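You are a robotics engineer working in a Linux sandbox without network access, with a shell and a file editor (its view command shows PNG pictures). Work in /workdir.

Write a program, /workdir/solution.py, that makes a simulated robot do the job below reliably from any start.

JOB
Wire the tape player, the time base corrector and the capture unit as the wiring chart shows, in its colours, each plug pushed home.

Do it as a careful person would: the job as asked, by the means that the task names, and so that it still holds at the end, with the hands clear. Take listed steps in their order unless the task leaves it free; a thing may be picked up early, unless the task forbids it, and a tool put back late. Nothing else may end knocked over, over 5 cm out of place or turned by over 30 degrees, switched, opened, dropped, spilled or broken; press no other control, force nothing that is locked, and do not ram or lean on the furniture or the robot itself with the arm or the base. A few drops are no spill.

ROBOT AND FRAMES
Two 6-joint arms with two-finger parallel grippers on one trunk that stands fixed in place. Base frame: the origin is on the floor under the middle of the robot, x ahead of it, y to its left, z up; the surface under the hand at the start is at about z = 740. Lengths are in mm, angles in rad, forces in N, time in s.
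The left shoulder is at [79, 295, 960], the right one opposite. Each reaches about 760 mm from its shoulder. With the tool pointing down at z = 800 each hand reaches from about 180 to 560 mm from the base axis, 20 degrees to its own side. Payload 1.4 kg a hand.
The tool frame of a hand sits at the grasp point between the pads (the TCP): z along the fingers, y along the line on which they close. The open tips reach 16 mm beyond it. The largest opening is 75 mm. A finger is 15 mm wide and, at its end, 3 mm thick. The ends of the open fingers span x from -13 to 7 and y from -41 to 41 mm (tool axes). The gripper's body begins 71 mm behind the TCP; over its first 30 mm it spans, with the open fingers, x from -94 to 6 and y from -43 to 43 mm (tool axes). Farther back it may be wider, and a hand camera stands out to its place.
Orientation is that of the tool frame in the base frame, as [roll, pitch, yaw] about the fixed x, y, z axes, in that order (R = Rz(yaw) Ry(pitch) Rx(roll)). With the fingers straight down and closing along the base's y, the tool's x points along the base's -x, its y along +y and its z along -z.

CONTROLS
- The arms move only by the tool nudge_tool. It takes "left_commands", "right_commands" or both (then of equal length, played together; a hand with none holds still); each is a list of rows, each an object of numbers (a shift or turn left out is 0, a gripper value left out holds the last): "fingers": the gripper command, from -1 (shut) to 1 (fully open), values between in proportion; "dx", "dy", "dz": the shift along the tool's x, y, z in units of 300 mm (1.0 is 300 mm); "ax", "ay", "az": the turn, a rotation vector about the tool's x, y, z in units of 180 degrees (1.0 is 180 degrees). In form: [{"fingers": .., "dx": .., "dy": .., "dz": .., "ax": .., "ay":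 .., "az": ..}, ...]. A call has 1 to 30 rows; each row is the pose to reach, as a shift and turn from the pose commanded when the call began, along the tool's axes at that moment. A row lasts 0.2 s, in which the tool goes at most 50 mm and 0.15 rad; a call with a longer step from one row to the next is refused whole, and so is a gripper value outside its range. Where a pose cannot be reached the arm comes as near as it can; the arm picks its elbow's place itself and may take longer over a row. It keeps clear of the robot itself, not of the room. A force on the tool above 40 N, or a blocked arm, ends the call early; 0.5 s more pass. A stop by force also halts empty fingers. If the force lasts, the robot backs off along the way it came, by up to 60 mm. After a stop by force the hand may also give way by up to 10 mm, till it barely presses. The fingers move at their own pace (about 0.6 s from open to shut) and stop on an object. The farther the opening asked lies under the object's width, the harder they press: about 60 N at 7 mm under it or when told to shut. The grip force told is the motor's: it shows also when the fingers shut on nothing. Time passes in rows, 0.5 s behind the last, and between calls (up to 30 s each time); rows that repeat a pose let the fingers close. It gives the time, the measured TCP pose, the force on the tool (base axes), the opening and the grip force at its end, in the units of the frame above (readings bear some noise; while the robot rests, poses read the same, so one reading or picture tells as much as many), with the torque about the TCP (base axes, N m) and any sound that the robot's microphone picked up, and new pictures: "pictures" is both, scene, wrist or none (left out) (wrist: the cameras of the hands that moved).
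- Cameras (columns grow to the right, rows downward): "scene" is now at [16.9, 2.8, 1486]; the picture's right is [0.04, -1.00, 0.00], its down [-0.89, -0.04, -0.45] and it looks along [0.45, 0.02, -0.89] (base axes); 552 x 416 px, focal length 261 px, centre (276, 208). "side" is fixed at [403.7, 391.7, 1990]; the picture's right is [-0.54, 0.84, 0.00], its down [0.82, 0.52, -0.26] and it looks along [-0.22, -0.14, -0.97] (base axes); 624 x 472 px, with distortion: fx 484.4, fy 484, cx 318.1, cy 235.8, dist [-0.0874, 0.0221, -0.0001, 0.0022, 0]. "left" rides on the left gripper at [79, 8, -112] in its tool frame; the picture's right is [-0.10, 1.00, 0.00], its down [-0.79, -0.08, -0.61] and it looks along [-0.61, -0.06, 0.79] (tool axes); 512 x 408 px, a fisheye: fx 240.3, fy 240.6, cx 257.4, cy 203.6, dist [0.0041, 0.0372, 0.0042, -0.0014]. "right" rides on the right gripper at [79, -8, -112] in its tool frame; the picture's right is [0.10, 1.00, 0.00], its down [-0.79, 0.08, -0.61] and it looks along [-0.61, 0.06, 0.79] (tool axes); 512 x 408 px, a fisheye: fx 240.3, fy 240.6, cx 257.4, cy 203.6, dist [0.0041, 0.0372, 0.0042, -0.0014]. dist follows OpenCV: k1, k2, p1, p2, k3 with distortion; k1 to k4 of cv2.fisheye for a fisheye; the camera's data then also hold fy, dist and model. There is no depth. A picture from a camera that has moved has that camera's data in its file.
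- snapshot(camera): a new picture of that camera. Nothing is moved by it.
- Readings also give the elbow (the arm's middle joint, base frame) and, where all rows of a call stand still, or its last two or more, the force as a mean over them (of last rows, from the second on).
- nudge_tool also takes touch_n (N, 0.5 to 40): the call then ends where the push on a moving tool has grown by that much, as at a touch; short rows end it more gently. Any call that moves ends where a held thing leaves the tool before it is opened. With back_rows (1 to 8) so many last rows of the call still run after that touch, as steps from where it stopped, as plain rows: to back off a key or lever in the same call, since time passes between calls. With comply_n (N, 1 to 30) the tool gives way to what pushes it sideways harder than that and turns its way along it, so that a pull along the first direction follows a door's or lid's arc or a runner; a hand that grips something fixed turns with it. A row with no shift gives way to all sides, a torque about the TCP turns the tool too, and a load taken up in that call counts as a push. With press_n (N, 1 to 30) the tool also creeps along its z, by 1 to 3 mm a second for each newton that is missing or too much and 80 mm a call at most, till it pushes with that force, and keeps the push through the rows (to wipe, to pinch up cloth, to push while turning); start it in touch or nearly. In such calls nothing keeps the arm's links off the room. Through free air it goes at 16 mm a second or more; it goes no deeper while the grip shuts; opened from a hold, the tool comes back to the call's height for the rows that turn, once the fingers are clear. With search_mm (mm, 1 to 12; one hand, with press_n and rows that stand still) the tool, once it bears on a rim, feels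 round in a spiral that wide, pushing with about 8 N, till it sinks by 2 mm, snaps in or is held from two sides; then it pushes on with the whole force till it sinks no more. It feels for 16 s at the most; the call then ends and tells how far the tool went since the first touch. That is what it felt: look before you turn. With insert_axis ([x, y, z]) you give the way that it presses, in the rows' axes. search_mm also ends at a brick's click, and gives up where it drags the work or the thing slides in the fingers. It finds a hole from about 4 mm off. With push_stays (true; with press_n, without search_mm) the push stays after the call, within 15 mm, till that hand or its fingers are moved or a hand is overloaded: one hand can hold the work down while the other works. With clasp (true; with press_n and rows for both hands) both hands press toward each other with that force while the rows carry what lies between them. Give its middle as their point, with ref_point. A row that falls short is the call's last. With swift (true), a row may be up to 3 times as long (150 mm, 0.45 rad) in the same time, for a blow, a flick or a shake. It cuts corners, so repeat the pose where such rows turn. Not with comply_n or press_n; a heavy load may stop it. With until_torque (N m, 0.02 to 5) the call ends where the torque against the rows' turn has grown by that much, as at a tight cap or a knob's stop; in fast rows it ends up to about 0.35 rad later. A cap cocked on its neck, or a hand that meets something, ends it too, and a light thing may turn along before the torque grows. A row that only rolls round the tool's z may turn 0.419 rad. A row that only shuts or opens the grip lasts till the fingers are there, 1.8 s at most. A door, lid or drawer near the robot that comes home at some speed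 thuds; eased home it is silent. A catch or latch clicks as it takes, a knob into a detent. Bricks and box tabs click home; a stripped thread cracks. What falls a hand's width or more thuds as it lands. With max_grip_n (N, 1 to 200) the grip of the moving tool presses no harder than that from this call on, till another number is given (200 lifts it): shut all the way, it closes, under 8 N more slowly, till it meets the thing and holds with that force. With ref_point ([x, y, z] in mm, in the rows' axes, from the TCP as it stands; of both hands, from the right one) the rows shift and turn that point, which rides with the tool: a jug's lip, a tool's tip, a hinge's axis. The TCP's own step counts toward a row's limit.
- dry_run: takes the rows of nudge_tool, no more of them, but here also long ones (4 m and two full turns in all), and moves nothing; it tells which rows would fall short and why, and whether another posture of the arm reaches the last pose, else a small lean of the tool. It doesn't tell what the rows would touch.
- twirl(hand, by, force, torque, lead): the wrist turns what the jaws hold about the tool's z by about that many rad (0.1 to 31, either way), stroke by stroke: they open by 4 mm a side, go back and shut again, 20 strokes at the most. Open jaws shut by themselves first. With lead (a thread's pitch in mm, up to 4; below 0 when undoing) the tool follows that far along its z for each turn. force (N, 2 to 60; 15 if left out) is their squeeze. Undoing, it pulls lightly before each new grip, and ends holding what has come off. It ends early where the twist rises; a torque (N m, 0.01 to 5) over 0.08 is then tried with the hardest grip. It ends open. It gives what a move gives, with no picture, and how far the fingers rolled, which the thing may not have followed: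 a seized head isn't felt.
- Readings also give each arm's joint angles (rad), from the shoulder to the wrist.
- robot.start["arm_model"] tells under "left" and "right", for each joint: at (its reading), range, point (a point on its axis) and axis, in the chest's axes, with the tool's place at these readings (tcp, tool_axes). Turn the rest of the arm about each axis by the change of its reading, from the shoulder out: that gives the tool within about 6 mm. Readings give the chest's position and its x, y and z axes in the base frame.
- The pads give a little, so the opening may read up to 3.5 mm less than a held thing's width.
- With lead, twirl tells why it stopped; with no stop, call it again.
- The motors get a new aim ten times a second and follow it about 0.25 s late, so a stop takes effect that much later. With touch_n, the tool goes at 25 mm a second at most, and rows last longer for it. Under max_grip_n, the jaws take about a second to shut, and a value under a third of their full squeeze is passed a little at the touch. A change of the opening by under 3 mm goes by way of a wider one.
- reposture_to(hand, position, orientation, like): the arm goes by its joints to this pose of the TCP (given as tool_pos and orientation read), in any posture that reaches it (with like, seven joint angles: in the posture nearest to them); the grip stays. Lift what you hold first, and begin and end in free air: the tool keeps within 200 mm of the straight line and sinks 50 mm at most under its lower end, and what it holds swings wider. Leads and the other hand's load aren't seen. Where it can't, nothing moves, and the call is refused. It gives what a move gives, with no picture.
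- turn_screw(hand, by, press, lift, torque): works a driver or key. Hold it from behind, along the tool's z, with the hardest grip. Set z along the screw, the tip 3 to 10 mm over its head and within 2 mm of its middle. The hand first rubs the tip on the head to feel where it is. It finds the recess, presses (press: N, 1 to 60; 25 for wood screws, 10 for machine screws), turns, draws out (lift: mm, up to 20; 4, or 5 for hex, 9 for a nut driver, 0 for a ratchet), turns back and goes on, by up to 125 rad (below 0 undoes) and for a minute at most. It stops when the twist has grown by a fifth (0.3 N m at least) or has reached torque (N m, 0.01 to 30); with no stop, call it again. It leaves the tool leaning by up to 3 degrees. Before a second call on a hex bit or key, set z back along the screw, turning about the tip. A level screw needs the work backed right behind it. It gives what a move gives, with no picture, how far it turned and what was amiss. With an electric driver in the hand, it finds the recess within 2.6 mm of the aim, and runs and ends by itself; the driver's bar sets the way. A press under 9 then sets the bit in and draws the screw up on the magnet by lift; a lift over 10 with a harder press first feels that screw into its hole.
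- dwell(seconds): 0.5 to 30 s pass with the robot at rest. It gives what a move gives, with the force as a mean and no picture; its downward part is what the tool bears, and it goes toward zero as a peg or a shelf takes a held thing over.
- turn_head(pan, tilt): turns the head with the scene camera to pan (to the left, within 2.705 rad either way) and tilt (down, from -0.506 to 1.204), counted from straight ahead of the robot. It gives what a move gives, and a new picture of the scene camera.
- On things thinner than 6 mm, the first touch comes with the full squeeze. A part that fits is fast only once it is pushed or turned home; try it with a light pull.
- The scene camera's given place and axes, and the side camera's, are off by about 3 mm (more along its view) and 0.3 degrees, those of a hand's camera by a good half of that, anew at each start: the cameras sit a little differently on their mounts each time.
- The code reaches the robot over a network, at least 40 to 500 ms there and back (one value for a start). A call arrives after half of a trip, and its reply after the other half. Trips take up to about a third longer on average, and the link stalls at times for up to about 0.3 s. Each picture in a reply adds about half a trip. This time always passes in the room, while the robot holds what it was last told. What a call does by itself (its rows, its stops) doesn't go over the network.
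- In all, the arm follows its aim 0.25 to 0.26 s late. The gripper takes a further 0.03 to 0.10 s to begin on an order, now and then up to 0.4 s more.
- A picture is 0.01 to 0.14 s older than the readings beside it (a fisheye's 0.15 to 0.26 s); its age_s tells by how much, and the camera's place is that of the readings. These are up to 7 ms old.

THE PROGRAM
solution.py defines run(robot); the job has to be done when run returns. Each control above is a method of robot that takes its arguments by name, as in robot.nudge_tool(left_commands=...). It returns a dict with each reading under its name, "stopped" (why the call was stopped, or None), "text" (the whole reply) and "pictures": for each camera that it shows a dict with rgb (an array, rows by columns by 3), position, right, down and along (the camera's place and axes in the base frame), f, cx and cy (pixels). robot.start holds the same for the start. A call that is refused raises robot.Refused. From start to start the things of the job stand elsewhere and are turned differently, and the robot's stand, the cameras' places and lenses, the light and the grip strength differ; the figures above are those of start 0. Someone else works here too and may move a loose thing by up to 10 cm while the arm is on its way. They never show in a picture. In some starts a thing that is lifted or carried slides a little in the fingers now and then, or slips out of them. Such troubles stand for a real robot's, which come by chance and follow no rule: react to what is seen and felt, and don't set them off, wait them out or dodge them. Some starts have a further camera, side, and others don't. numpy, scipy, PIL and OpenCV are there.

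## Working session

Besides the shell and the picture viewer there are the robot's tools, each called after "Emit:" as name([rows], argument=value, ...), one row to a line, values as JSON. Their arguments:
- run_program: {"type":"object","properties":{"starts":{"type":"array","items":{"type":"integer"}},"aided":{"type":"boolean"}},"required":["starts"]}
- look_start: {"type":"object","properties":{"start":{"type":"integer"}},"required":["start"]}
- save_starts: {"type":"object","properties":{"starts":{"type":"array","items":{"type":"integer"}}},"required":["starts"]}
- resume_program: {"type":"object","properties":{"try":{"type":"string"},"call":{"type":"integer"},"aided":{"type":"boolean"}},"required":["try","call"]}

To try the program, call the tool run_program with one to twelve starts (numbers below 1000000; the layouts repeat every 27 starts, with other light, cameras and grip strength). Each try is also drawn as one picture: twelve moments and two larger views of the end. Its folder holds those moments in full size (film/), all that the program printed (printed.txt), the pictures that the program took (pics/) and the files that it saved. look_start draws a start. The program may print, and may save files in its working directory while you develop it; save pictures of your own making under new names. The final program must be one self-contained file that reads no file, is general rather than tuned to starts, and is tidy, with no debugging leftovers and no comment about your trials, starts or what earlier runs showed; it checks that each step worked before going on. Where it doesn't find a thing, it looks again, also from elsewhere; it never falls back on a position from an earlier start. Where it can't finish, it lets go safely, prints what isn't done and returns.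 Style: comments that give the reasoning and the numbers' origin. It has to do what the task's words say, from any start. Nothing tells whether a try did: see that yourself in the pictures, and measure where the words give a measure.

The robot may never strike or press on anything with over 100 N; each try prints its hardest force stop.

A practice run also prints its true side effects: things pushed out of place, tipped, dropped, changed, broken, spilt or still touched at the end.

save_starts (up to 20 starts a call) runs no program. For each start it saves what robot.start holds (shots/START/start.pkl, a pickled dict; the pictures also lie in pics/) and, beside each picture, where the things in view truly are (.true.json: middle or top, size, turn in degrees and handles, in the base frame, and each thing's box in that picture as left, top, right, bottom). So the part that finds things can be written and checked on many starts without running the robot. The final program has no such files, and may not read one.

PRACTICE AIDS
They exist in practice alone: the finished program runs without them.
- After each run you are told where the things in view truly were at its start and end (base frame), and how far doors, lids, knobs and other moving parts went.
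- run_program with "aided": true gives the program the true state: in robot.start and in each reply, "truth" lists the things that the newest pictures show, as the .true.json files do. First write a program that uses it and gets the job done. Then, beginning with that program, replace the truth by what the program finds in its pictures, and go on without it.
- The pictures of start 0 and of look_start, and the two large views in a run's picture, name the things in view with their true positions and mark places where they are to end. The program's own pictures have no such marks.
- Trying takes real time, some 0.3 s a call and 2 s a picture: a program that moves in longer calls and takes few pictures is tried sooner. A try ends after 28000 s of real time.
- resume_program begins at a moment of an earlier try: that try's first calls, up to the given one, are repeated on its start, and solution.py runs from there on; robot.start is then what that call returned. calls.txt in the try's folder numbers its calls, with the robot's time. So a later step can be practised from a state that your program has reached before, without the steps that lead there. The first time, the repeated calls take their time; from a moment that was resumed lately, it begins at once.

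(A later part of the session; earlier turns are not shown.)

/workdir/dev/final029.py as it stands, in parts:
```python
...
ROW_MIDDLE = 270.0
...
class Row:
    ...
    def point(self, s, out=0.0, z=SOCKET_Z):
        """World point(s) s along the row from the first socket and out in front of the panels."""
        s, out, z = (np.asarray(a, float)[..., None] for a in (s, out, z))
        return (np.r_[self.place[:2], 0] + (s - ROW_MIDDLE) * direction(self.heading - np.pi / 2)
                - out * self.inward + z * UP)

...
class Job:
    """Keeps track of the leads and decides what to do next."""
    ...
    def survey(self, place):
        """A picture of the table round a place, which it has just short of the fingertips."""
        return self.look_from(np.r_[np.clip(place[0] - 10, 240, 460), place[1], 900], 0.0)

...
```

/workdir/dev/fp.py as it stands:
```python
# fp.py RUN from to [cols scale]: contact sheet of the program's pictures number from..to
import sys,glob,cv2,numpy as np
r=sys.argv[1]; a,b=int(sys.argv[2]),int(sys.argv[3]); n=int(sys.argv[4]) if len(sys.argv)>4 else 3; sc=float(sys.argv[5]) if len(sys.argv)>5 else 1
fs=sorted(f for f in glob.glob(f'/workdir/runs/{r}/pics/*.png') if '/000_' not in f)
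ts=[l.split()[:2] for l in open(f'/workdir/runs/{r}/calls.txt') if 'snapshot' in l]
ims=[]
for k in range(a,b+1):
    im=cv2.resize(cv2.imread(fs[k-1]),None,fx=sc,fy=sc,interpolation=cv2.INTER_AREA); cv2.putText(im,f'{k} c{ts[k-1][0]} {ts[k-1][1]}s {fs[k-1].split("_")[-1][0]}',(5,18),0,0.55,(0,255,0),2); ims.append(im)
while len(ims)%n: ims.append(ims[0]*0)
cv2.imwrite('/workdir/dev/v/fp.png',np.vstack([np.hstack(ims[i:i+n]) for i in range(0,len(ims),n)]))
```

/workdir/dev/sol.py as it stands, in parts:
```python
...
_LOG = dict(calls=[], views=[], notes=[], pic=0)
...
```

```bash
cd /workdir; cat dev/parts/45_room.py dev/parts/50_rig.py
```

```text
# ---------------------------------------------------------------- room for the hand

PLATE_X, PLATE_Z = 162.0, 860.0  # front and top of the plate that carries the arms, as dry_run reports them
CHART = (-900, -125, -400, 185, 1005)  # the chart stands left of the row; a box as in clearance(), with 20 mm to spare
TABLE_FRONT, TABLE_RIGHT = 255.0, 730.0  # the table's edges: in front of the row, and along it


def hand_outline(opening, held=None):
    """Points on the hand, and on the plug in it, in tool axes."""
    h = opening / 2
    # Cross-sections (z, from x, to x, half width) of gripper, camera and wrist, from the pictures.
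    solids = [[(-101, -94, 30, 45), (-71, -94, 6, 45), (-50, -68, 6, min(h + 25, 45)), (-23, -40, 6, h + 14),
               (-5, -27, 6, h + 6), (16, -13, 7, h + 3)],
              [(-135, 60, 100, 22), (-106, 60, 100, 22)],
              [(-260, -85, 5, 45), (-101, -85, 5, 45)]]
    points = [] if held is None else list(held.at(np.linspace(BOOT_END, held.length, 5)))
    for sections in map(np.array, solids):
        for z in np.linspace(sections[0, 0], sections[-1, 0], 11):
            x0, x1, half = (np.interp(z, sections[:, 0], column) for column in sections.T[1:])
            points += product(np.linspace(x0, x1, 5), (-half, 0, half), [z])
    return np.array(points)


def clearance(row, p, R, outline):
    """Least distance (mm) of the outline from the robot's plate, the chart, the units and the plugs in them."""
    points = p + outline @ R.T
    s, out, z = row.local(points)
    boxes = [CHART] + [(s0, s1, -UNIT_DEPTH, 0, TABLE_Z + height) for s0, s1, height, _, _ in UNITS]
    boxes += [(SOCKET_S[i] - 8, SOCKET_S[i] + 8, 0, 55, SOCKET_Z + 8) for i in row.plugged]
    gaps = [np.max([s0 - s, s - s1, back - out, out - front, z - top], 0) for s0, s1, back, front, top in boxes]
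    return min(np.min(gaps), np.maximum(points[:, 0] - PLATE_X, z - PLATE_Z).min())


def on_open_table(row, points):
    """Which of these places are table that a loose plug can lie on."""
    s, out, _ = row.local(points)
    beside = (s < UNITS[0][0] - 8) | (s > UNITS[-1][1] + 8)
    return (((out > 4) | beside & (out > -UNIT_DEPTH)) & (out < TABLE_FRONT + 15) & (s < TABLE_RIGHT)
            & ((s > CHART[1] - 15) | (out > CHART[3] - 15)) & (s > CHART[1] - 120) & (points[..., 0] > PLATE_X))


class Clutter:
    """A map of where pictures show cables or plugs on the table."""

    STEP, CORNER = 2.0, np.array([200.0, -400.0])

    def __init__(self, view):
        y, x = np.meshgrid(np.arange(400) * self.STEP + self.CORNER[1], np.arange(200) * self.STEP + self.CORNER[0])
        self.places = np.stack([x, y, np.full_like(x, TABLE_Z + 2)], -1)
        self.map, self.seen_from = np.full_like(x, 0.12), np.full_like(x, np.inf)  # unseen counts as one cable's worth
        self.add(view)

    def add(self, view):
        """Takes over what this picture shows from nearer than those before."""
        top = view.sample(view.rgb, self.places)
        contrast = np.abs(np.log((top + 10.0) / (cv2.medianBlur(top, 21) + 10.0))).max(2)
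        distance = np.linalg.norm(self.places - view.eye, axis=2)
        better = (view.sample(view.free, self.places) > 0.9) & (distance < self.seen_from)
        self.map[better], self.seen_from[better] = np.clip(contrast / 0.1 - 0.8, 0, 1)[better], distance[better]

    def around(self, plug):
        """How much of the table is covered where the plug would lie and the fingers would land."""
        along, across = np.meshgrid(np.arange(-14, plug.length, 2.0), np.arange(-22, 23, 2.0))
        places = plug.at(along) + across[..., None] * np.cross(UP, plug.axis)
        i, j = np.clip((places[..., :2] - self.CORNER) / self.STEP, 0, np.array(self.map.shape) - 1).astype(int).T
        return self.map[i, j].mean()


# ---------------------------------------------------------------- choosing a grasp

# A plug is put in with the fingers this far from upright. Steeper, and the gripper's
# front would meet the panel; flatter, and the camera would come near the table.
PLUG_TILT = np.radians(35)
OPENING = 28.0
# Places along a plug (mm) for the pads. Only held at the body's rear can it be plugged in, for
# the collar must stand out beyond the fingertips. The others serve where something is in the way.
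REAR, MIDDLE, FRONT, BOOT, PIN = 7.5, 11.5, 22.0, -12.0, 44.0


class Grasp(namedtuple("Grasp", "arm turn tilt lean along room", defaults=[6.0])):
    """A way to take a plug: the hand's heading less the plug's, its tilt and lean, the place held, and mm to spare."""

    @property
    def settled(self):
        """The grasp once the pads have turned the plug parallel to them and the hand is upright again."""
        return Grasp(self.arm, round(self.turn / np.pi) * np.pi, self.tilt, 0.0, self.along)

    @property
    def risk(self):
        """0 for a plain grasp on the body; about 1 for each thing that makes grasps fail now and then."""
        return 4 * abs(self.lean) + (6 - self.room) / 8 + 0.5 * (not 0 < self.along < BODY_END)

    def pose(self, plug, opening=OPENING):
        """The tool's pose with the pads on the plug and a fingertip at the level of its underside."""
        R = hand_axes(plug.heading + self.turn, self.tilt, self.lean)
        drop = 5.5 * abs(R[2, 0]) + (opening / 2 + 3) * abs(R[2, 1])  # of the lowest corner, below the tip's middle
        return plug.at(self.along) - R @ [1, 0, 16 - (BODY_RADIUS - 0.5 - drop) / -R[2, 2]], R


# Where a plug is to go: its socket, the clutter on the way, the place that its cable comes from and how far it reaches.
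Errand = namedtuple("Errand", "socket clutter source reach")


def hoisting_pose(arm, place, length):
    """The hand's pose that has a lead of this length hanging 40 mm clear over a place; None if that is out of reach.

    The arm only gets so high with the fingers slanting upward, and then the cable leaves them straight down.
    """
    p = np.r_[place[:2], TABLE_Z + length + 40]
    for tilt in np.radians([120, 135, 105, 90]):
        R = hand_axes(heading_of(p - arm.base), tilt)
        if arm.reaches(p, R, 0.03):
            return p, R
    return None


class Planner:
    """Chooses how to take a plug, and where to put it down if no hand can plug it in from there.

    The last joint turns only 118 degrees either way, and the long leads cross from one
    arm's reach to the other's; so many plugs have to be laid down once on their way.
    """

    def __init__(self, rig):
        self.row, self.arms = rig.row, list(rig.arms.values())
        self.outline = hand_outline(OPENING)
        self.known_leans = {}  # kept, so that a plan still holds when the calibration has changed a little

    def allows(self, grasp, plug, margin=0.1):
        """Whether the hand can come down on the plug with this much joint margin (rad)."""
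        p, R = grasp.pose(plug)
        return (all(clearance(self.row, p + rise * UP, R, self.outline) > grasp.room for rise in (0, 40, 80))
                and grasp.arm.reaches(p, R, margin) and grasp.arm.reaches(p + 90 * UP, R, 0.0))

    def leans(self, socket):
        """For each arm that reaches the socket, the least lean with which it does; the best arm first."""
        found = self.known_leans.setdefault(socket, {})
        if not found:
            places = self.row.point(SOCKET_S[socket], np.array([15, 90]), SOCKET_Z + 11)
            for lean, arm in product(np.radians([0, 12, 24]), sorted(self.arms, key=lambda a: -a.sign * places[0, 1])):
                R = hand_axes(self.row.heading, PLUG_TILT, -arm.sign * lean)
                if arm not in found and all(arm.reaches(place, R, 0.15) for place in places):
                    found[arm] = -arm.sign * lean
        return found

    def direct(self, plug, arms, turns=(0, -6, 6, -12, 12)):
        """A grasp after which one of these arms can put the plug in, or None."""
        grasps = (Grasp(arm, turn, PLUG_TILT, 0.0, REAR) for turn in np.radians(turns) for arm in arms)
        return next((grasp for grasp in grasps if self.allows(grasp, plug)), None)

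    def any_grasps(self, plug, along, room, arms, flips):
        """The ways to take the plug at this place along it, the plainest first."""
        grasps = []
        for lean, turn in ((0, 0), (0, -12), (0, 12), (0, -25), (0, 25), *product((10, -10, 18, -18), (0, -20, 20))):
            for tilt, flip, arm in product((15, -8, 35), flips, arms):
                grasp = Grasp(arm, *np.radians([flip + turn, tilt, lean]), along, room)
                if all(other.settled != grasp.settled for other in grasps) and self.allows(grasp, plug):
                    grasps.append(grasp)
        return grasps

    def resting_place(self, colour, grasps, errand):
        """One of the grasps, and a free place where it can lay the plug for a direct grasp; or None."""
        goal, arms, spots = self.row.point(SOCKET_S[errand.socket], 120), list(self.leans(errand.socket)), []
        for out, y, turn in product((85, 105, 130, 155), np.arange(-325, 326, 25), np.radians([0, -35, 35, -65, 65])):
            joint = self.row.point(self.row.local([0, y, 0])[0], out, LYING_Z)
            spot = Plug(colour, joint, direction(self.row.heading + turn))
            # Once let go, the plug swings most of the way into line with its stiff cable.
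            swing = np.clip(wrap(heading_of(joint - errand.source) - self.row.heading), -1.5, 1.5) - turn
            span = np.linalg.norm(joint - errand.source)
            if span < errand.reach and abs(swing) < 1.7:
                cost = 12 * errand.clutter.around(spot) + np.linalg.norm(joint - goal) / 300 + 0.4 * abs(swing)
                slack = max(0.55 - span / errand.reach, 0)  # it would form a loop that falls over the table's edge
                spots.append((cost + abs(out - 120) / 150 + (slack / 0.1) ** 2, spot, swing))
        least, best = np.inf, None
        for cost, spot, swing in sorted(spots, key=lambda s: s[0]):
            if cost + min(grasp.risk for grasp in grasps) > least:
                break
            grasp = next((grasp for grasp in grasps if self.allows(grasp.settled, spot)), None)
            if grasp:
                swung = [spot.moved(0, part * swing * UP) for part in (0, 0.8)]
                cost += grasp.risk + 0.8 * sum(not self.direct(plug, arms, (0,)) for plug in swung)
                if cost < least:
                    least, best = cost, (grasp, spot)
        return best

    def plan(self, plug, errand, failures, rooms, hoister=None):
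        """A grasp and the place to lay the plug down (None: plug it in); or None if it can't be taken.

        After failures at this plug, such as a cable lying across it, other places along it are tried.
        An arm that is to hoist the lead must have the cable behind its fingers, or it would fall over them.
        """
        arms, flips = ([hoister], [0]) if hoister else (self.arms, [0, 180])
        grasp = self.direct(plug, [arm for arm in self.leans(errand.socket) if arm in arms]) if failures < 1 else None
        if grasp:
            return grasp, None
        for room, along in product(rooms, np.roll([MIDDLE, BOOT, PIN if plug.length > PIN else FRONT], -failures)):
            grasps = self.any_grasps(plug, along, room, arms, flips)
            plan = grasps and self.resting_place(plug.colour, grasps, errand)
            if plan:
                return plan
        return None


# ---------------------------------------------------------------- moving and looking

ROW_STEP, ROW_TURN = 30.0, 0.10  # per row; friction take-up is added, and the limits are 50 mm and 0.15 rad


class Rig:
    """The robot with both arms calibrated against the row of units."""

    def __init__(self, robot):
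        self.robot = robot
        self.arms = {side: Arm(robot.start, side) for side in SIDES}
        self.row = Row(self.arms.values())
        self.heard = ""  # every sound so far

    def send(self, arm, aims, fingers=None, touching=False, **options):
        """Plays joint-angle commands as rows, and keeps track of where the command stands."""
        p0, R0 = arm.chain(arm.aim)[:2]
        rows = []
        for aim in aims:
            p, R = arm.chain(aim)[:2]
            values = np.r_[R0.T @ (p - p0) / 300, rotvec(R0.T @ R) / np.pi]
            rows.append(dict(zip(("dx", "dy", "dz", "ax", "ay", "az"), values.tolist())))
        if fingers is not None:
            rows[0]["fingers"] = float(np.clip(fingers / 37.5 - 1, -1, 1))
        reply = self.robot.nudge_tool(**{arm.side + "_commands": rows}, **options)
        self.heard += str(reply.get("heard", ""))
        before = arm.q
        for each in self.arms.values():
            each.read(reply)
        went = arm.q - before
        arm.sense = np.where(np.abs(went) > 0.003, np.sign(went), arm.sense)
        arm.aim = arm.q if reply["stopped"] else aims[-1]
        slack = arm.aim - arm.q
        if not touching and not reply["stopped"]:
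            # In free air a joint that moved trails its command by its friction. What it trails more or less
            # corrects both that figure and the reckoned command, which goes astray over long ways.
            moved = (np.abs(went) > 0.005) & (np.abs(slack) > 0.3 * arm.lag)
            arm.sense = np.where(moved, np.sign(slack), arm.sense)
            surprise = moved * (slack - arm.lag * arm.sense)
            far = np.abs(went).max() > 0.1
            if not far:
                arm.lag = np.clip(arm.lag + 0.1 * surprise * arm.sense, 0.7 * FRICTION, 1.4 * FRICTION)
            arm.aim = arm.q + np.clip(slack - (0.7 if far else 0.4) * surprise, -1.4 * arm.lag, 1.4 * arm.lag)
        note("send", arm.side, len(aims), "slack", np.degrees(slack), "F", arm.force, "w", arm.width, reply["stopped"])  #DEV
        return reply

    def aims_along(self, arm, path):
        """Commands that lead the joints along a path of angles in spite of their friction."""
        aims, slack, last, mark = [arm.aim], arm.aim - arm.q, arm.q, arm.q
        for q in path:
            way = np.where(np.abs(q - mark) > 0.003, np.sign(q - mark), 0)
            mark = np.where(way, q, mark)
            taken_up = np.where(way, arm.lag * way, slack)  # a joint that turns round first crosses its dead band
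            for goal in ([last + taken_up] if np.abs(taken_up - slack).max() > 0.012 else []) + [q + taken_up]:
                aims += self.steps(arm, aims[-1], goal)
            slack, last = taken_up, q
        return aims[1:]

    def path_to(self, arm, poses, step=ROW_STEP):
        """Joint angles along straight lines through the poses, and the worst miss."""
        (p0, R0), q, path, worst = arm.pose(), arm.q, [], 0.0
        for p1, R1 in poses:
            turn = rotvec(R1 @ R0.T)
            count = int(max(np.linalg.norm(p1 - p0) / step, np.linalg.norm(turn) / ROW_TURN)) + 1
            for t in np.arange(1, count + 1) / count:
                q, miss = arm.solve(p0 + t * (p1 - p0), rot(t * turn) @ R0, q)
                path.append(q)
                worst = max(worst, miss)
            p0, R0 = p1, R1
        return path, worst

    def follow(self, arm, path, fingers=None, **options):
        """Moves along a path of joint angles; gives the last reply."""
        while True:
            for count in range(14, 0, -1):  # as much of it as fits into one call
                aims = self.aims_along(arm, path[:count])[:28]
                if len(aims) < 28:
                    break
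            path = path[count:]
            reply = self.send(arm, aims + aims[-1:] * min(3, 30 - len(aims)), fingers, **options)  # and come to rest
            if reply["stopped"] or not path:
                return reply

    def move(self, arm, *poses, fingers=None, within=None, step=ROW_STEP, **options):
        """Moves through poses (position, axes); with within (mm), corrects until it is that near."""
        reply = self.follow(arm, self.path_to(arm, poses, step)[0], fingers, **options)
        p, R = poses[-1]
        for _ in range(5 if within else 0):
            at, axes = arm.pose()
            note("  off", at - p, np.degrees(rotvec(axes @ R.T)))  #DEV
            miss = max(np.linalg.norm(at - p), 60 * np.linalg.norm(rotvec(axes @ R.T)))
            if reply["stopped"] or arm.loaded or miss < within:
                break
            reply = self.follow(arm, [arm.solve(p, R)[0]], **options)
        return reply

    def travel(self, arm, p, R, fingers=None, held=None, high=False):
        """Goes up, across and down to a pose, by the lowest way that keeps clear; gives whether it got there.

        A lead is a springy loop. Carried low, it sweeps other leads before it, even off the table.
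        Carried high, it trails behind; so that is the way while its other end is loose.
        """
        p0, R0 = arm.pose()
        outline = hand_outline(max(arm.width, fingers or 0), held)
        ends = np.array([stance_of(R0), stance_of(R)])
        for stance, at in zip(ends, (p0, p)):  # the hand must turn the way that its last joint can
            bearing = heading_of(at - arm.base)
            stance[0] = bearing + wrap(stance[0] - bearing)
        best = None
        for height, detour in product((950, 1030, 900, 850) if high else (810, 860, 910, 1030), (False, True)):
            first, last = (np.r_[at[:2], max(at[2], height)] for at in (p0, p))
            if high:  # trail the loose end well clear of the panels
                last -= max(130 - self.row.local(p)[1], 0) * self.row.inward
            middle = (first + last) / 2
            if detour:  # through the free strip between the robot and the row
                middle[:2] = 340, 0.6 * middle[1]
            path, miss = self.path_to(arm, [(first, R0), (middle, hand_axes(*ends.mean(0))), (last, R), (p, R)])
            aloft = [pose for pose in map(arm.pose, path) if pose[0][2] > height - 15]
            room = min([clearance(self.row, *pose, outline) for pose in aloft], default=0)
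            jump = np.abs(np.diff([arm.q] + path, axis=0)).max()  # large where the arm would have to flip over
            merit = min(room, 15) - max(miss - 15, 0) / 3 - 100 * max(jump - 0.4, 0)
            if best is None or merit > best[0] + 3:
                best = merit, path
                note("  way", height, detour, "room", room, "miss", miss, "jump", jump)  #DEV
            if merit > 12:
                break
        return not self.follow(arm, best[1], fingers)["stopped"]

    def push(self, arm, stages, at):
        """Leads the tool through stages (position, axes, force in N) while it bears on something at the point at.

        The joints are springs, the wrist's so soft that 10 N would pitch the hand by 13 degrees.
        So each is wound up by just the torque it will have to bear, and by its friction.
        """
        q, way, aims = arm.q, np.zeros(6), [arm.aim]
        for p, R, force in stages:
            last, q = q, arm.solve(p, R, q)[0]
            if np.abs(q - last).max() > 5e-4:
                way = np.clip((q - last) / (0.3 * np.abs(q - last).max()), -1, 1)
            _, _, axes, points = arm.real_chain(q)
            torque = np.cross(axes, at - points) @ force / 1000
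            aims += self.steps(arm, aims[-1], q + arm.lag * way + torque / STIFFNESS)
        return self.send(arm, (aims[1:] + aims[-1:] * 2)[:30], touching=True)

    def relax(self, arm):
        """Takes all strain off the arm where it stands."""
        self.send(arm, self.steps(arm, arm.aim, arm.q) + [arm.q], touching=True)

    @staticmethod
    def steps(arm, start, goal):
        """Commands from start to goal, each within a row's limits of the one before."""
        count = 1
        while True:
            aims = np.linspace(start, goal, count + 1)
            poses = [arm.chain(aim)[:2] for aim in aims]
            worst = max(max(np.linalg.norm(p1 - p0) / 47, np.linalg.norm(rotvec(R0.T @ R1)) / 0.14)
                        for (p0, R0), (p1, R1) in zip(poses, poses[1:]))
            if worst <= 1:
                return list(aims[1:])
            count = int(count * worst) + 1

    def grip(self, arm, opening, **options):
        """Sets the fingers (mm) and waits for them."""
        return self.send(arm, [arm.aim] * 3, opening, touching=True, **options)

    def look(self, arm, calibrate=True, search=False):
        """A picture from the hand at rest; whatever it shows of the row improves the calibration."""
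        view = View(self.robot.snapshot(camera=arm.side)["pictures"][arm.side], arm)
        view.marks = self.row.fix(view, search) if calibrate else 0
        view.row_place, view.cal = self.row.place, arm.cal.copy()  #DEV
        note("look", arm.side, view.marks, "tcp", view.tcp, view=view)  #DEV
        return view
```

```bash
cd /workdir/dev; awk 'NR>=196 && NR<=275' ../runs/030_start113/calls.txt | tr '\n' ';'; python fp.py 030_start113 28 39 3 0.9; ls ../runs/030_start113/film
```

```text
196 460.0 s nudge_tool;197 464.8 s nudge_tool;198 469.3 s nudge_tool;199 474.4 s nudge_tool;200 476.9 s nudge_tool;201 482.4 s nudge_tool;202 487.1 s nudge_tool;203 492.1 s nudge_tool;204 493.4 s nudge_tool;205 494.8 s nudge_tool;206 496.1 s nudge_tool;207 497.7 s nudge_tool;208 499.2 s nudge_tool;209 501.1 s nudge_tool;210 502.9 s nudge_tool;211 504.6 s nudge_tool;212 508.4 s nudge_tool;213 514.2 s nudge_tool;214 517.1 s nudge_tool;215 520.0 s nudge_tool;216 521.7 s nudge_tool;217 522.0 s snapshot;218 526.2 s nudge_tool;219 527.7 s nudge_tool;220 529.2 s nudge_tool;221 530.4 s nudge_tool;222 531.4 s nudge_tool;223 532.5 s nudge_tool;224 533.7 s nudge_tool;225 534.7 s nudge_tool;226 536.0 s nudge_tool;227 537.1 s nudge_tool;228 538.2 s nudge_tool;229 539.3 s nudge_tool;230 540.4 s nudge_tool;231 541.5 s nudge_tool;232 542.6 s nudge_tool;233 543.7 s nudge_tool;234 544.9 s nudge_tool;235 545.9 s nudge_tool;236 547.2 s nudge_tool;237 548.3 s nudge_tool;238 549.4 s nudge_tool;239 550.5 s nudge_tool;240 551.5 s nudge_tool;241 552.7 s nudge_tool;242 553.7 s nudge_tool;243 554.9 s nudge_tool;244 556.0 s nudge_tool;245 557.2 s nudge_tool;246 558.5 s nudge_tool;247 559.6 s nudge_tool;248 560.8 s nudge_tool;249 561.9 s nudge_tool;250 563.0 s nudge_tool;251 564.0 s nudge_tool;252 565.2 s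 nudge_tool;253 566.3 s nudge_tool;254 567.4 s nudge_tool;255 568.5 s nudge_tool;256 569.6 s nudge_tool;257 570.9 s nudge_tool;258 572.2 s nudge_tool;259 573.2 s nudge_tool;260 574.9 s nudge_tool;261 577.0 s nudge_tool;262 582.5 s nudge_tool;263 584.6 s nudge_tool;264 585.0 s snapshot;265 590.9 s nudge_tool;266 591.2 s snapshot;267 596.0 s nudge_tool;268 596.4 s snapshot;269 601.7 s nudge_tool;270 602.0 s snapshot;271 609.4 s nudge_tool;272 609.8 s snapshot;273 615.0 s nudge_tool;274 619.9 s nudge_tool;275 620.3 s snapshot;00_0s.png
01_50s.png
02_120s.png
03_197s.png
04_311s.png
05_487s.png
06_750s.png
07_942s.png
08_1171s.png
09_1449s.png
10_1880s.png
11_2260s.png
```

View /workdir/dev/v/fp.png

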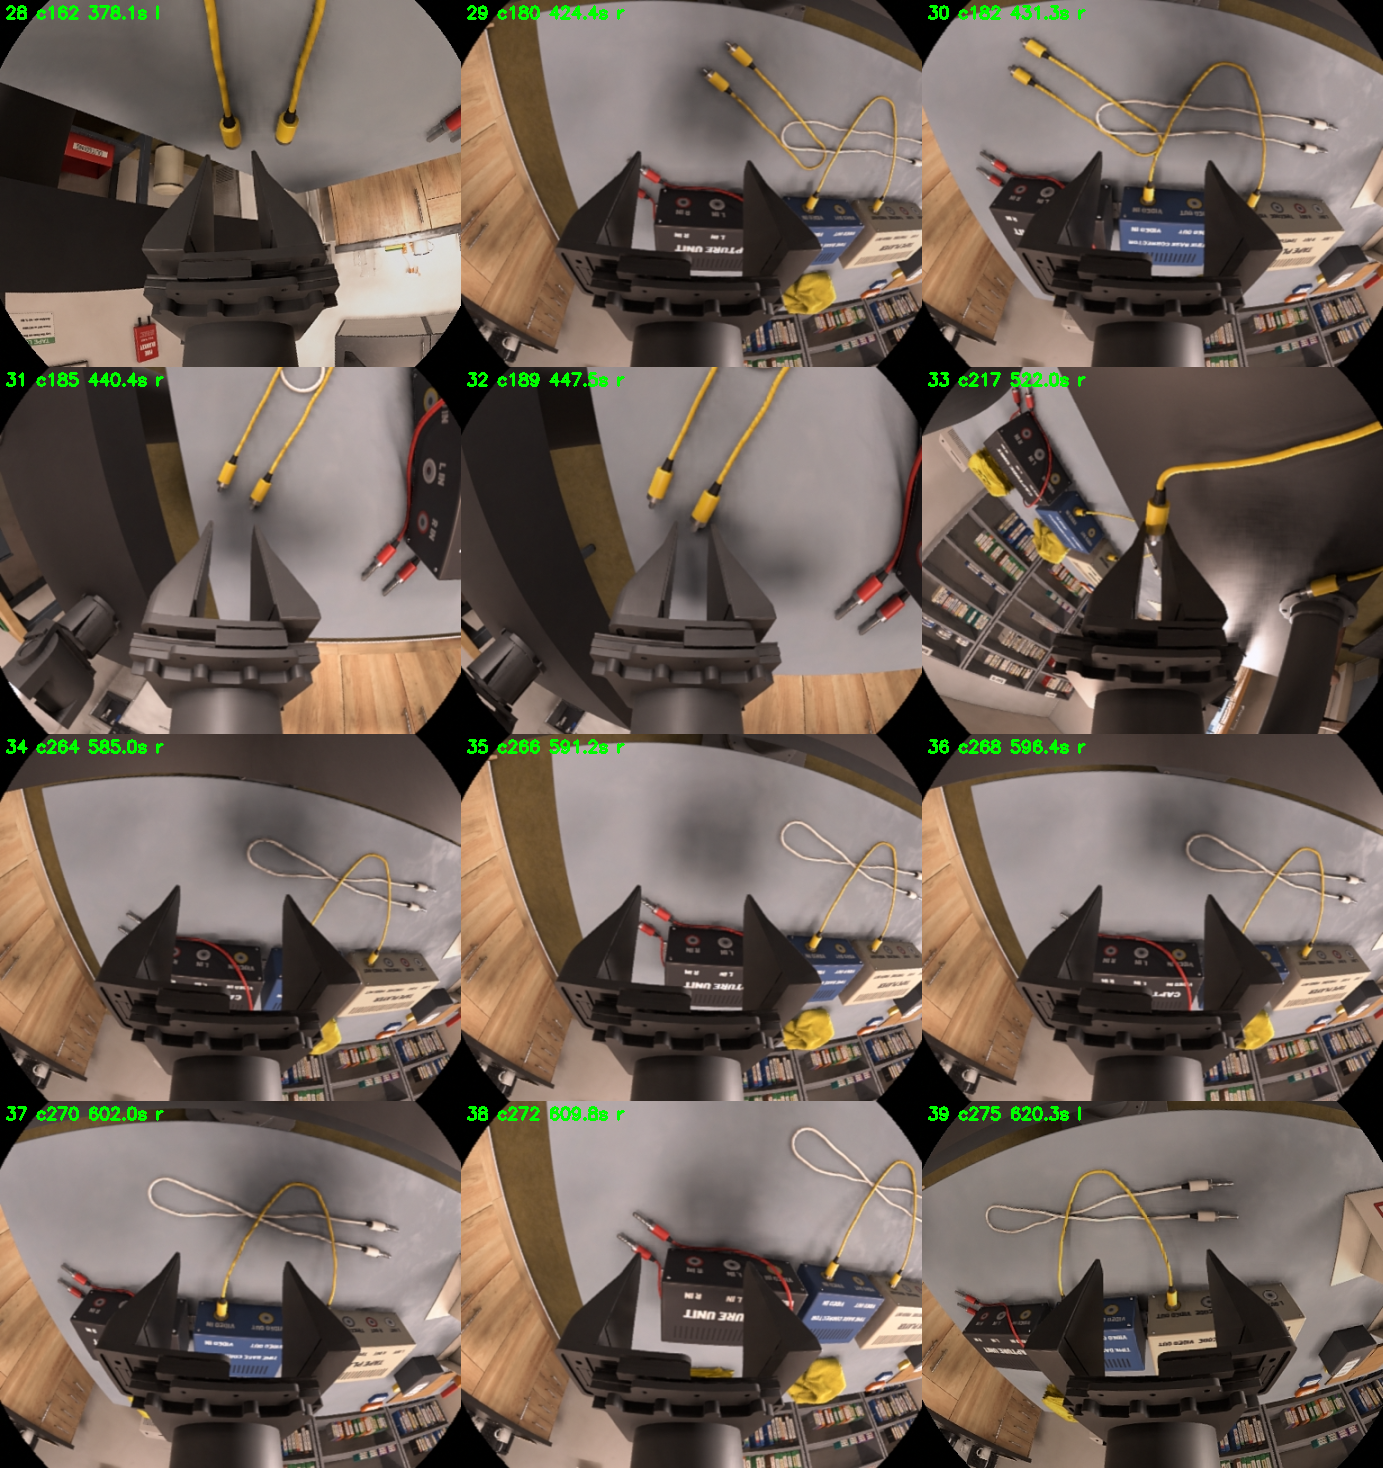

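```bash
cd /workdir/dev; cat parts/10_arm.py; cat build.py; cat devlog.py; cat t.sh sq.sh; cat mkres.py
```

```text
"""Wires the tape player, the time base corrector and the capture unit with four leads.

The arms are soft and read their pose wrongly by some degrees, so everything is done relative
to the row of sockets, against which each hand-camera picture recalibrates its arm. Each lead
is found on the table, lifted free of the others and drawn out; then each of its plugs is rubbed
into its socket and pushed until it snaps. At the end all plugs are measured in a picture.

Lengths are in mm, angles in rad and forces in N.
"""
from collections import namedtuple
from itertools import product

import cv2
import numpy as np
from scipy.spatial.transform import Rotation
from scipy.special import expit

UP = np.array([0.0, 0.0, 1.0])
TABLE_Z = 740.0
SIDES = {"left": 1, "right": -1}


# ---------------------------------------------------------------- small geometry

def rot(vector):
    return cv2.Rodrigues(np.asarray(vector, float))[0]


def rotvec(matrix):
    return Rotation.from_matrix(matrix).as_rotvec()


def unit(v):
    return v / (np.linalg.norm(v, axis=-1, keepdims=True) + 1e-12)


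def wrap(angle):
    return (angle + np.pi) % (2 * np.pi) - np.pi


def direction(heading, pitch=0.0):
    """Unit vector(s) with this compass heading, rising by pitch."""
    heading, pitch = np.broadcast_arrays(heading, pitch)
    return np.stack([np.cos(heading) * np.cos(pitch), np.sin(heading) * np.cos(pitch), np.sin(pitch)], -1)


def heading_of(v):
    return float(np.arctan2(v[1], v[0]))


def hand_axes(heading, tilt, lean=0.0):
    """Tool axes for a hand whose camera looks along heading.

    tilt swings the fingertips forward from straight down; lean then rolls the
    hand about the heading (positive: the wrist goes to the right).
    """
    c, s = np.cos(tilt), np.sin(tilt)
    return rot([0, 0, heading]) @ rot([lean, 0, 0]) @ np.array([[-c, 0, s], [0, 1, 0], [-s, 0, -c]])


def stance_of(axes):
    """The inverse of hand_axes()."""
    heading, lean, pitch = Rotation.from_matrix(axes * [-1, 1, -1]).as_euler("ZXY")
    return np.array([heading, -pitch, lean])


# ---------------------------------------------------------------- one arm

JOINTS = [0, 1, 3, 4, 5, 6]  # the third of the seven listed joints is fixed
# How far a joint trails its command (friction), and how far its link trails the
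# motor (gear play), both measured on this type of arm.
FRICTION = np.radians([0.32, 1.25, 0.88, 1.1, 0.95, 0.72])
STIFFNESS = np.array([80.0, 80, 80, 10, 10, 10])  # N m/rad, measured by pressing on a panel
STRETCHED = 0.7  # under this angle the elbow is nearly straight, and small errors grow large
PLAY = np.radians([0.19, 0.08, 0.02, 0.03, 0.16, 0.08])
# What the calibration learns of an arm, and the usual size of each: encoder
# offsets, a part of them that drifts with the posture, shift and tilt of the
# arm's base, and shift of the camera on its mount.
OFFSET, DRIFT, SHIFT, TILT, MOUNT = slice(0, 6), slice(6, 12), slice(12, 15), slice(15, 18), slice(18, 21)
ARM_SPREAD = np.r_[0.02, 0.008, 0.008, 0.05, 0.03, 0.045, [0.002] * 6, [15] * 3, [0.012] * 3, [1.5] * 3]


class Arm:
    """Kinematics of one arm: as its motors read it, and as it really stands."""

    def __init__(self, start, side):
        model = start["arm_model"][side]
        chest, origin = np.array(start["chest axes"]).T, np.array(start["chest position"])
        self.side, self.sign = side, SIDES[side]
        self.zero = np.array(model["at"])[JOINTS]
        self.limits = np.array(model["range"])[JOINTS]
        self.limits[2, 0] = STRETCHED - 0.25
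        self.points = np.array(model["point"])[JOINTS] @ chest.T + origin
        self.axes = unit(np.array(model["axis"])[JOINTS] @ chest.T)
        self.tcp = chest @ model["tcp"] + origin
        self.tool = Rotation.from_matrix(chest @ np.array(model["tool_axes"]).T).as_matrix()
        self.base = self.points[0]
        self.cal = np.zeros(len(ARM_SPREAD))
        self.lag = FRICTION.copy()
        self.sense = np.zeros(6)  # which way each joint went last
        self.travel = 0.0  # joint travel since the last calibration picture
        self.q = self.zero.copy()
        self.read(start)
        self.aim = self.q.copy()  # the joint angles last commanded

    def read(self, reply):
        side = self.side
        self.read_p = np.array(reply[side + "_tool_pos"])
        self.read_R = Rotation.from_euler("xyz", reply[side + "_orientation"]).as_matrix()
        # The tool's pose is given more finely than the joint angles.
        q, _ = self.ik(self.read_p, self.read_R, np.array(reply[side + "_joint angles"])[JOINTS], margin=-0.1)
        self.travel += np.abs(q - self.q).max()
        self.q = q
        self.force = np.array(reply[side + "_contact_force"])
        self.width = reply[side + "_gripper_width"]

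    @property
    def loaded(self):
        """Whether the hand bears on something; in free air the force reads under 6 N."""
        return np.linalg.norm(self.force) > 9

    def chain(self, q):
        """Tool position and axes, and each joint's axis and point, at joint angles q."""
        R, t = np.eye(3), np.zeros(3)
        axes, points = np.empty((6, 3)), np.empty((6, 3))
        for j in range(6):
            axes[j], points[j] = R @ self.axes[j], R @ self.points[j] + t
            R = R @ rot(self.axes[j] * (q[j] - self.zero[j]))
            t = points[j] - R @ self.points[j]
        return R @ self.tcp + t, R @ self.tool, axes, points

    def ik(self, p, R, q, margin=0.0, shift=0.0):
        """Damped least squares within the joint limits; gives the angles and the miss in mm."""
        low, high = self.limits[:, 0] + margin + shift, self.limits[:, 1] - margin + shift
        reach = 200.0  # mm that count as much as a radian
        for _ in range(40):
            at, axes_at, axes, points = self.chain(q)
            error = np.r_[(p - at) / reach, cv2.Rodrigues(R @ axes_at.T)[0].ravel()]
            jac = np.vstack([np.cross(axes, at - points).T / reach, axes.T])
            step = np.linalg.solve(jac.T @ jac + 1e-3 * np.eye(6), jac.T @ error)
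            last, q = q, np.clip(q + step * min(1.0, 0.4 / (np.abs(step).max() + 1e-12)), low, high)
            if np.abs(q - last).max() < 5e-5:
                break
        return q, reach * float(np.linalg.norm(error))

    def bias(self):
        return self.cal[OFFSET] + self.cal[DRIFT] - PLAY * self.sense

    def real_chain(self, q):
        p, R, axes, points = self.chain(q + self.bias())
        tilt, foot = rot(self.cal[TILT]), self.base + self.cal[SHIFT]
        return foot + tilt @ (p - self.base), tilt @ R, axes @ tilt.T, foot + (points - self.base) @ tilt.T

    def pose(self, q=None):
        """Where the tool really is, by the calibration."""
        return self.real_chain(self.q if q is None else q)[:2]

    def solve(self, p, R, q=None, margin=0.04):
        """Motor angles that really put the tool at this pose, and the miss in mm."""
        tilt, bias = rot(self.cal[TILT]), self.bias()
        p = self.base + tilt.T @ (p - self.base - self.cal[SHIFT])
        q, miss = self.ik(p, tilt.T @ R, (self.q if q is None else q) + bias, margin, bias)
        return q - bias, miss

    def reaches(self, p, R, margin):
        """Whether the tool can take this pose with every joint margin (rad) inside its range."""
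        bearing = heading_of(p - self.base)
        twist = wrap(stance_of(R)[0] - bearing)
        if abs(twist) > self.limits[5, 1] + 0.6:
            return False
        seed = np.array([-self.sign * bearing, 0.5, 2.0, 0.7, 1.57, self.sign * np.clip(twist, -2, 2)])
        q, miss = self.solve(p, R, seed, margin)
        return miss < 1 and q[2] > STRETCHED + margin

    def sensitivity(self, point, q=None):
        """Turn (3 rows) and shift (3 rows) of a point on the hand per calibration value."""
        _, R, axes, points = self.real_chain(self.q if q is None else q)
        jac = np.zeros((6, len(self.cal)))
        jac[:, OFFSET] = jac[:, DRIFT] = np.vstack([axes.T, np.cross(axes, point - points).T])
        jac[3:, SHIFT] = np.eye(3)
        jac[:, TILT] = np.vstack([np.eye(3), np.cross(np.eye(3), point - points[0]).T])
        jac[3:, MOUNT] = R
        return jac
import sys,glob,os
# build.py [--final] [extra files...]: parts + extra -> solution.py ; also dev/sol.py (with DEV lines)
final='--final' in sys.argv; extra=[a for a in sys.argv[1:] if not a.startswith('--')]
src=''.join(open(f).read() for f in sorted(glob.glob('/workdir/dev/parts/*.py')))
if final:
    src=''.join(l for l in src.splitlines(True) if not l.rstrip().endswith('#DEV'))
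else:
    src=src+open('/workdir/dev/devlog.py').read()
    open('/workdir/dev/sol.py','w').write(src)
    src+=''.join(open(f).read() for f in extra)+'\nrun = logged(run)\n'
if '--lib' not in sys.argv: open('/workdir/solution.py','w').write(src)


import pickle as _pickle, traceback as _tb, copy as _copy
_LOG = dict(calls=[], views=[], notes=[], pic=0)
np.set_printoptions(suppress=True, linewidth=200, precision=2)
def note(*a, view=None):
    t = [c for c in _LOG['calls'] if 'time_s' in c[2]]
    s = f"[{len(_LOG['calls'])} {t[-1][2]['time_s'] if t else 0:.0f}s] " + ' '.join(f'{x:.2f}' if isinstance(x, float) else str(x) for x in a)
    if view is not None:
        s += f" V{len(_LOG['views'])}"; view.n = len(_LOG['views']); view.call = len(_LOG['calls'])
        _LOG['views'].append({k: _copy.deepcopy(v) for k, v in view.__dict__.items() if k not in ('arm', 'smooth', 'free')} | dict(side=view.arm.side))
    _LOG['notes'].append(s)
def probe(rig, tag, arm):
    if 'truth' not in rig.robot.start: return
    r = rig.robot.snapshot(camera='scene'); t = r.get('truth', []); t = t.get('things', []) if isinstance(t, dict) else t
    pl = [(x['name'][0], *np.round(rig.row.local(np.array(x['centre']))).astype(int).tolist(), x.get('yaw'), x.get('tilt')) for x in t if 'plug' in x['name']]
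    _LOG.setdefault('probes', []).append((tag, len(_LOG['calls']), np.array(rig.row.local(arm.pose()[0])), pl, r['pictures']['scene']['rgb']))
    note('PROBE', tag, np.round(rig.row.local(arm.pose()[0])), [p for p in pl if not (770 < p[3] < 780 and p[2] < 25)])
class _Rob:
    def __init__(s, r): s._r = r; s.start = r.start; s.Refused = r.Refused
    def __getattr__(s, name):
        def f(**k):
            r = getattr(s._r, name)(**k)
            _LOG['calls'].append((name, k, {a: b for a, b in dict(r).items() if a != 'pictures'}))
            for l in r.get('text', '').splitlines():
                if not l.startswith(('time_s', 'left_', 'right_', 'chest', 'head pan', 'left joints', 'right joints', 'truth', 'stops so far')) and name != 'snapshot': note('   TEXT', l[:300])
            return r
        return f
def logged(run):
    def wrapped(robot):
        try: run(_Rob(robot))
        except SystemExit: pass
        except BaseException:
            note(_tb.format_exc()); print(_tb.format_exc()[-150:])
        finally:
            _LOG['start'] = {a: b for a, b in dict(robot.start).items() if a != 'pictures'}
            open('notes.txt', 'w').write('\n'.join(_LOG['notes']) + '\n'); _pickle.dump(_LOG, open('log.pkl', 'wb'))
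    return wrapped
#!/bin/bash
# t.sh RUN [maxchars]: one-paragraph story of a run
grep -h "FAULT\|PLAN\|FAILED\|OUTCOME\|NOSNAP\|PUSHED\|HAUL\|heard: [tp]\|passed its limit\|rror\|REFUSED\|] grip \|left the tool\|robot's body" /workdir/runs/$1/notes.txt | python3 -c "
import sys,re
o=[]
for l in sys.stdin:
    c=l[1:].split()[0]; l=l.split('] ',1)[1].strip(); n=re.findall(r'-?\d+\.?\d*',l); f=[float(x) for x in n]
    if l.startswith('PLAN'):
        col=re.search('<(.)',l).group(1); a='L' if 'left' in l else 'R'
        o.append(f'\n[{c}] {n[0]}{col} s{f[7]:.0f},{f[8]:.0f} h{f[4]:.0f} q{f[6]:.2f} {a}'+'^'*('HOIST' in l)+(f' ({f[9]:.0f},{f[10]:.0f},{f[11]:.0f})@{f[12]:.0f}'+(f'r{f[-1]:.0f}' if f[-1]<6 else '')+f'>{f[13]:.0f},{f[14]:.0f},h{f[16]:.0f}' if l.count('<')>1 else ''))
    elif l.startswith('grip'): o.append('w%.0f'%f[0] if not 11<f[0]<15 else '')
    elif 'NOSNAP' in l: o.append('x%.0f'%f[1])
    elif 'passed its' in l: o.append(f'FORCE{f[1]:.0f}@{c}' if f[1] else '')
    elif 'left the tool' in l: o.append('SLIP@'+c)
    elif 's body' in l: o.append('BODY@'+c if not o[-1].startswith('BODY') else '')
    elif 'heard' in l: o.append(l.split('heard: ')[1].upper()+'@'+c)
    elif 'OUTCOME' in l or 'FAILED' in l: o.append(l.split()[-1])
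    else: o.append(l[:28])
    o=[x for x in o if x]
s=' '.join(x for x in o if x).replace(' \n','\n')
s=re.sub(r'\n\[\d+\] (\d.) [^\n>]* [LR](\^?) home(?=\n|$)',r' |\1\2 ok',s)
print('$1',s[:${2:-1500}])"
#!/bin/bash
# sq.sh RUN from to pattern [width]
awk -F'[][ ]' -v a=$2 -v b=$3 '$2>=a && $2<=b' /workdir/runs/$1/notes.txt | grep "$4" | sed 's/  */ /g; s/\[ /[/g' | cut -c1-${5:-150}
# mkres.py START file: resume test program = dev parts + embedded arm model + file
import sys,pickle,subprocess
st=pickle.load(open(f'/workdir/shots/{sys.argv[1]}/start.pkl','rb'))
import json
m=json.loads(json.dumps({k:st[k] for k in ('arm_model','chest axes','chest position')},default=lambda x:x.tolist()))
open('/workdir/dev/xmodel.py','w').write(f'''
_MODEL={m!r}
def resumed(robot):
    robot.start=dict(robot.start); robot.start.update(_MODEL)
    return Job(robot)
def shot(rig,tag,cams=('scene','side')):
    for c in cams:
        r=rig.robot.snapshot(camera=c); t=r.get('truth',[]); t=t.get('things',[]) if isinstance(t,dict) else t
        _LOG.setdefault('shots',[]).append((tag,c,r['pictures'][c]['rgb']))
    note('SHOT',tag,[(x['name'][0]+x['name'].split()[1][0],*np.round(x['centre']).astype(int).tolist()) for x in t if 'plug' in x['name'] or 'lead' in x['name']])
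''')
subprocess.run(['python','build.py','xmodel.py',sys.argv[2]],cwd='/workdir/dev')
```

```bash
cd /workdir/dev
cat > xdbg.py <<'E'
def probe(*a): pass
_adv = Job.advance
def advance(self, lead):
    r = _adv(self, lead)
    if lead is self.leads[1] and lead.leading is not None or len(_LOG['calls']) > 300:
        self.survey(self.row.point(ROW_MIDDLE+100, 130))
        raise SystemExit
    return r
Job.advance = advance
E
python build.py xdbg.py
```

```text
(no output)
```

Emit:
run_program(starts=[113,59,5,32], aided=true)

```text
start 113: the program ran to its end; ended at 513 s after 220 calls; force stops 0; side effects: none; picture: runs/031_start113/film.png
truly, at the start (base frame, mm): white lead middle [307.0, 59.0, 744.0]; white plug middle [277.0, 251.0, 747.0], turned -15.0 degrees; white plug middle [318.0, 250.0, 748.0], turned -24.0 degrees; red lead middle [502.0, -169.0, 778.0]; red plug middle [404.0, -282.0, 747.0], turned 68.0 degrees; red plug middle [439.0, -307.0, 747.0], turned -35.0 degrees; yellow lead middle [318.0, 225.0, 743.0]; yellow plug middle [360.0, 340.0, 747.0], turned -22.0 degrees; yellow plug middle [397.0, 319.0, 747.0], turned 146.0 degrees; yellow lead middle [314.0, -81.0, 743.0]; yellow plug middle [227.0, -169.0, 747.0], turned 144.0 degrees; yellow plug middle [262.0, -192.0, 747.0], turned -27.0 degrees
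truly, at the end (base frame, mm): white lead middle [271.0, 33.0, 744.0]; white plug middle [259.0, 220.0, 747.0], turned -1.0 degrees; white plug middle [282.0, 227.0, 747.0], turned -171.0 degrees; red lead middle [502.0, -169.0, 778.0]; red plug middle [404.0, -282.0, 747.0], turned 68.0 degrees; red plug middle [439.0, -307.0, 747.0], turned -35.0 degrees; yellow lead middle [307.0, 74.0, 758.0]; yellow plug middle [421.0, 158.0, 776.0], turned -77.0 degrees; yellow plug middle [420.0, -11.0, 777.0], turned 105.0 degrees; yellow lead middle [211.0, -177.0, 745.0]; yellow plug middle [201.0, -25.0, 747.0], turned -9.0 degrees; yellow plug middle [343.0, -136.0, 747.0], turned -44.0 degrees; wiring chart middle [324.0, 675.0, 873.0], turned -78.0 degrees

start 59: the program ran to its end; ended at 402 s after 178 calls; force stops 0; side effects: none; picture: runs/031_start59/film.png
truly, at the start (base frame, mm): white lead middle [307.0, 59.0, 744.0]; white plug middle [277.0, 251.0, 747.0], turned -15.0 degrees; white plug middle [318.0, 250.0, 748.0], turned -24.0 degrees; red lead middle [502.0, -169.0, 778.0]; red plug middle [404.0, -282.0, 747.0], turned 68.0 degrees; red plug middle [439.0, -307.0, 747.0], turned -35.0 degrees; yellow lead middle [318.0, 225.0, 743.0]; yellow plug middle [360.0, 340.0, 747.0], turned -22.0 degrees; yellow plug middle [397.0, 319.0, 747.0], turned 146.0 degrees; yellow lead middle [314.0, -81.0, 743.0]; yellow plug middle [227.0, -169.0, 747.0], turned 144.0 degrees; yellow plug middle [262.0, -192.0, 747.0], turned -27.0 degrees
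truly, at the end (base frame, mm): white lead middle [303.0, 52.0, 745.0]; white plug middle [279.0, 240.0, 747.0], turned 4.0 degrees; white plug middle [298.0, 247.0, 747.0], turned 3.0 degrees; red lead middle [502.0, -169.0, 778.0]; red plug middle [404.0, -282.0, 747.0], turned 68.0 degrees; red plug middle [439.0, -307.0, 747.0], turned -35.0 degrees; yellow lead middle [307.0, 74.0, 757.0]; yellow plug middle [421.0, 158.0, 776.0], turned -78.0 degrees; yellow plug middle [421.0, -11.0, 776.0], turned 81.0 degrees; yellow lead middle [372.0, -78.0, 758.0]; yellow plug middle [236.0, -145.0, 747.0], turned -51.0 degrees; yellow plug middle [417.0, -209.0, 747.0], turned 178.0 degrees; wiring chart middle [324.0, 675.0, 873.0], turned -78.0 degrees

start 5: the program ran to its end; ended at 388 s after 165 calls; force stops 0; side effects: none; picture: runs/031_start5/film.png
truly, at the start (base frame, mm): white lead middle [307.0, 59.0, 744.0]; white plug middle [277.0, 251.0, 747.0], turned -15.0 degrees; white plug middle [318.0, 250.0, 748.0], turned -24.0 degrees; red lead middle [502.0, -169.0, 778.0]; red plug middle [404.0, -282.0, 747.0], turned 69.0 degrees; red plug middle [439.0, -307.0, 747.0], turned -35.0 degrees; yellow lead middle [317.0, 225.0, 743.0]; yellow plug middle [360.0, 340.0, 747.0], turned -22.0 degrees; yellow plug middle [397.0, 319.0, 747.0], turned 146.0 degrees; yellow lead middle [314.0, -81.0, 743.0]; yellow plug middle [227.0, -169.0, 747.0], turned 144.0 degrees; yellow plug middle [262.0, -192.0, 747.0], turned -27.0 degrees
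truly, at the end (base frame, mm): white lead middle [299.0, 65.0, 743.0]; white plug middle [284.0, 256.0, 747.0], turned 179.0 degrees; white plug middle [323.0, 256.0, 747.0], turned 177.0 degrees; red lead middle [502.0, -169.0, 778.0]; red plug middle [404.0, -282.0, 747.0], turned 69.0 degrees; red plug middle [439.0, -307.0, 747.0], turned -35.0 degrees; yellow lead middle [307.0, 76.0, 757.0]; yellow plug middle [421.0, 158.0, 776.0], turned -51.0 degrees; yellow plug middle [420.0, -10.0, 777.0], turned 92.0 degrees; yellow lead middle [290.0, -20.0, 751.0]; yellow plug middle [420.0, 62.0, 777.0], turned -70.0 degrees; yellow plug middle [267.0, -185.0, 747.0], turned 174.0 degrees; wiring chart middle [323.0, 675.0, 873.0], turned -78.0 degrees

start 32: the program ran to its end; ended at 338 s after 162 calls; force stops 0; side effects: none; picture: runs/031_start32/film.png
truly, at the start (base frame, mm): white lead middle [307.0, 59.0, 744.0]; white plug middle [277.0, 251.0, 747.0], turned -15.0 degrees; white plug middle [318.0, 250.0, 748.0], turned -24.0 degrees; red lead middle [502.0, -169.0, 778.0]; red plug middle [404.0, -282.0, 747.0], turned 68.0 degrees; red plug middle [439.0, -307.0, 747.0], turned -35.0 degrees; yellow lead middle [318.0, 225.0, 743.0]; yellow plug middle [360.0, 340.0, 747.0], turned -22.0 degrees; yellow plug middle [397.0, 319.0, 747.0], turned 146.0 degrees; yellow lead middle [314.0, -81.0, 743.0]; yellow plug middle [227.0, -169.0, 747.0], turned 144.0 degrees; yellow plug middle [262.0, -192.0, 747.0], turned -27.0 degrees
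truly, at the end (base frame, mm): white lead middle [300.0, 64.0, 743.0]; white plug middle [283.0, 254.0, 747.0], turned -176.0 degrees; white plug middle [320.0, 256.0, 747.0], turned 179.0 degrees; red lead middle [502.0, -169.0, 778.0]; red plug middle [404.0, -282.0, 747.0], turned 68.0 degrees; red plug middle [439.0, -307.0, 747.0], turned -35.0 degrees; yellow lead middle [307.0, 75.0, 757.0]; yellow plug middle [421.0, 158.0, 776.0], turned -96.0 degrees; yellow plug middle [421.0, -11.0, 776.0], turned 95.0 degrees; yellow lead middle [291.0, -21.0, 752.0]; yellow plug middle [420.0, 61.0, 777.0], turned -53.0 degrees; yellow plug middle [269.0, -186.0, 747.0], turned 173.0 degrees; wiring chart middle [324.0, 675.0, 873.0], turned -78.0 degrees
```

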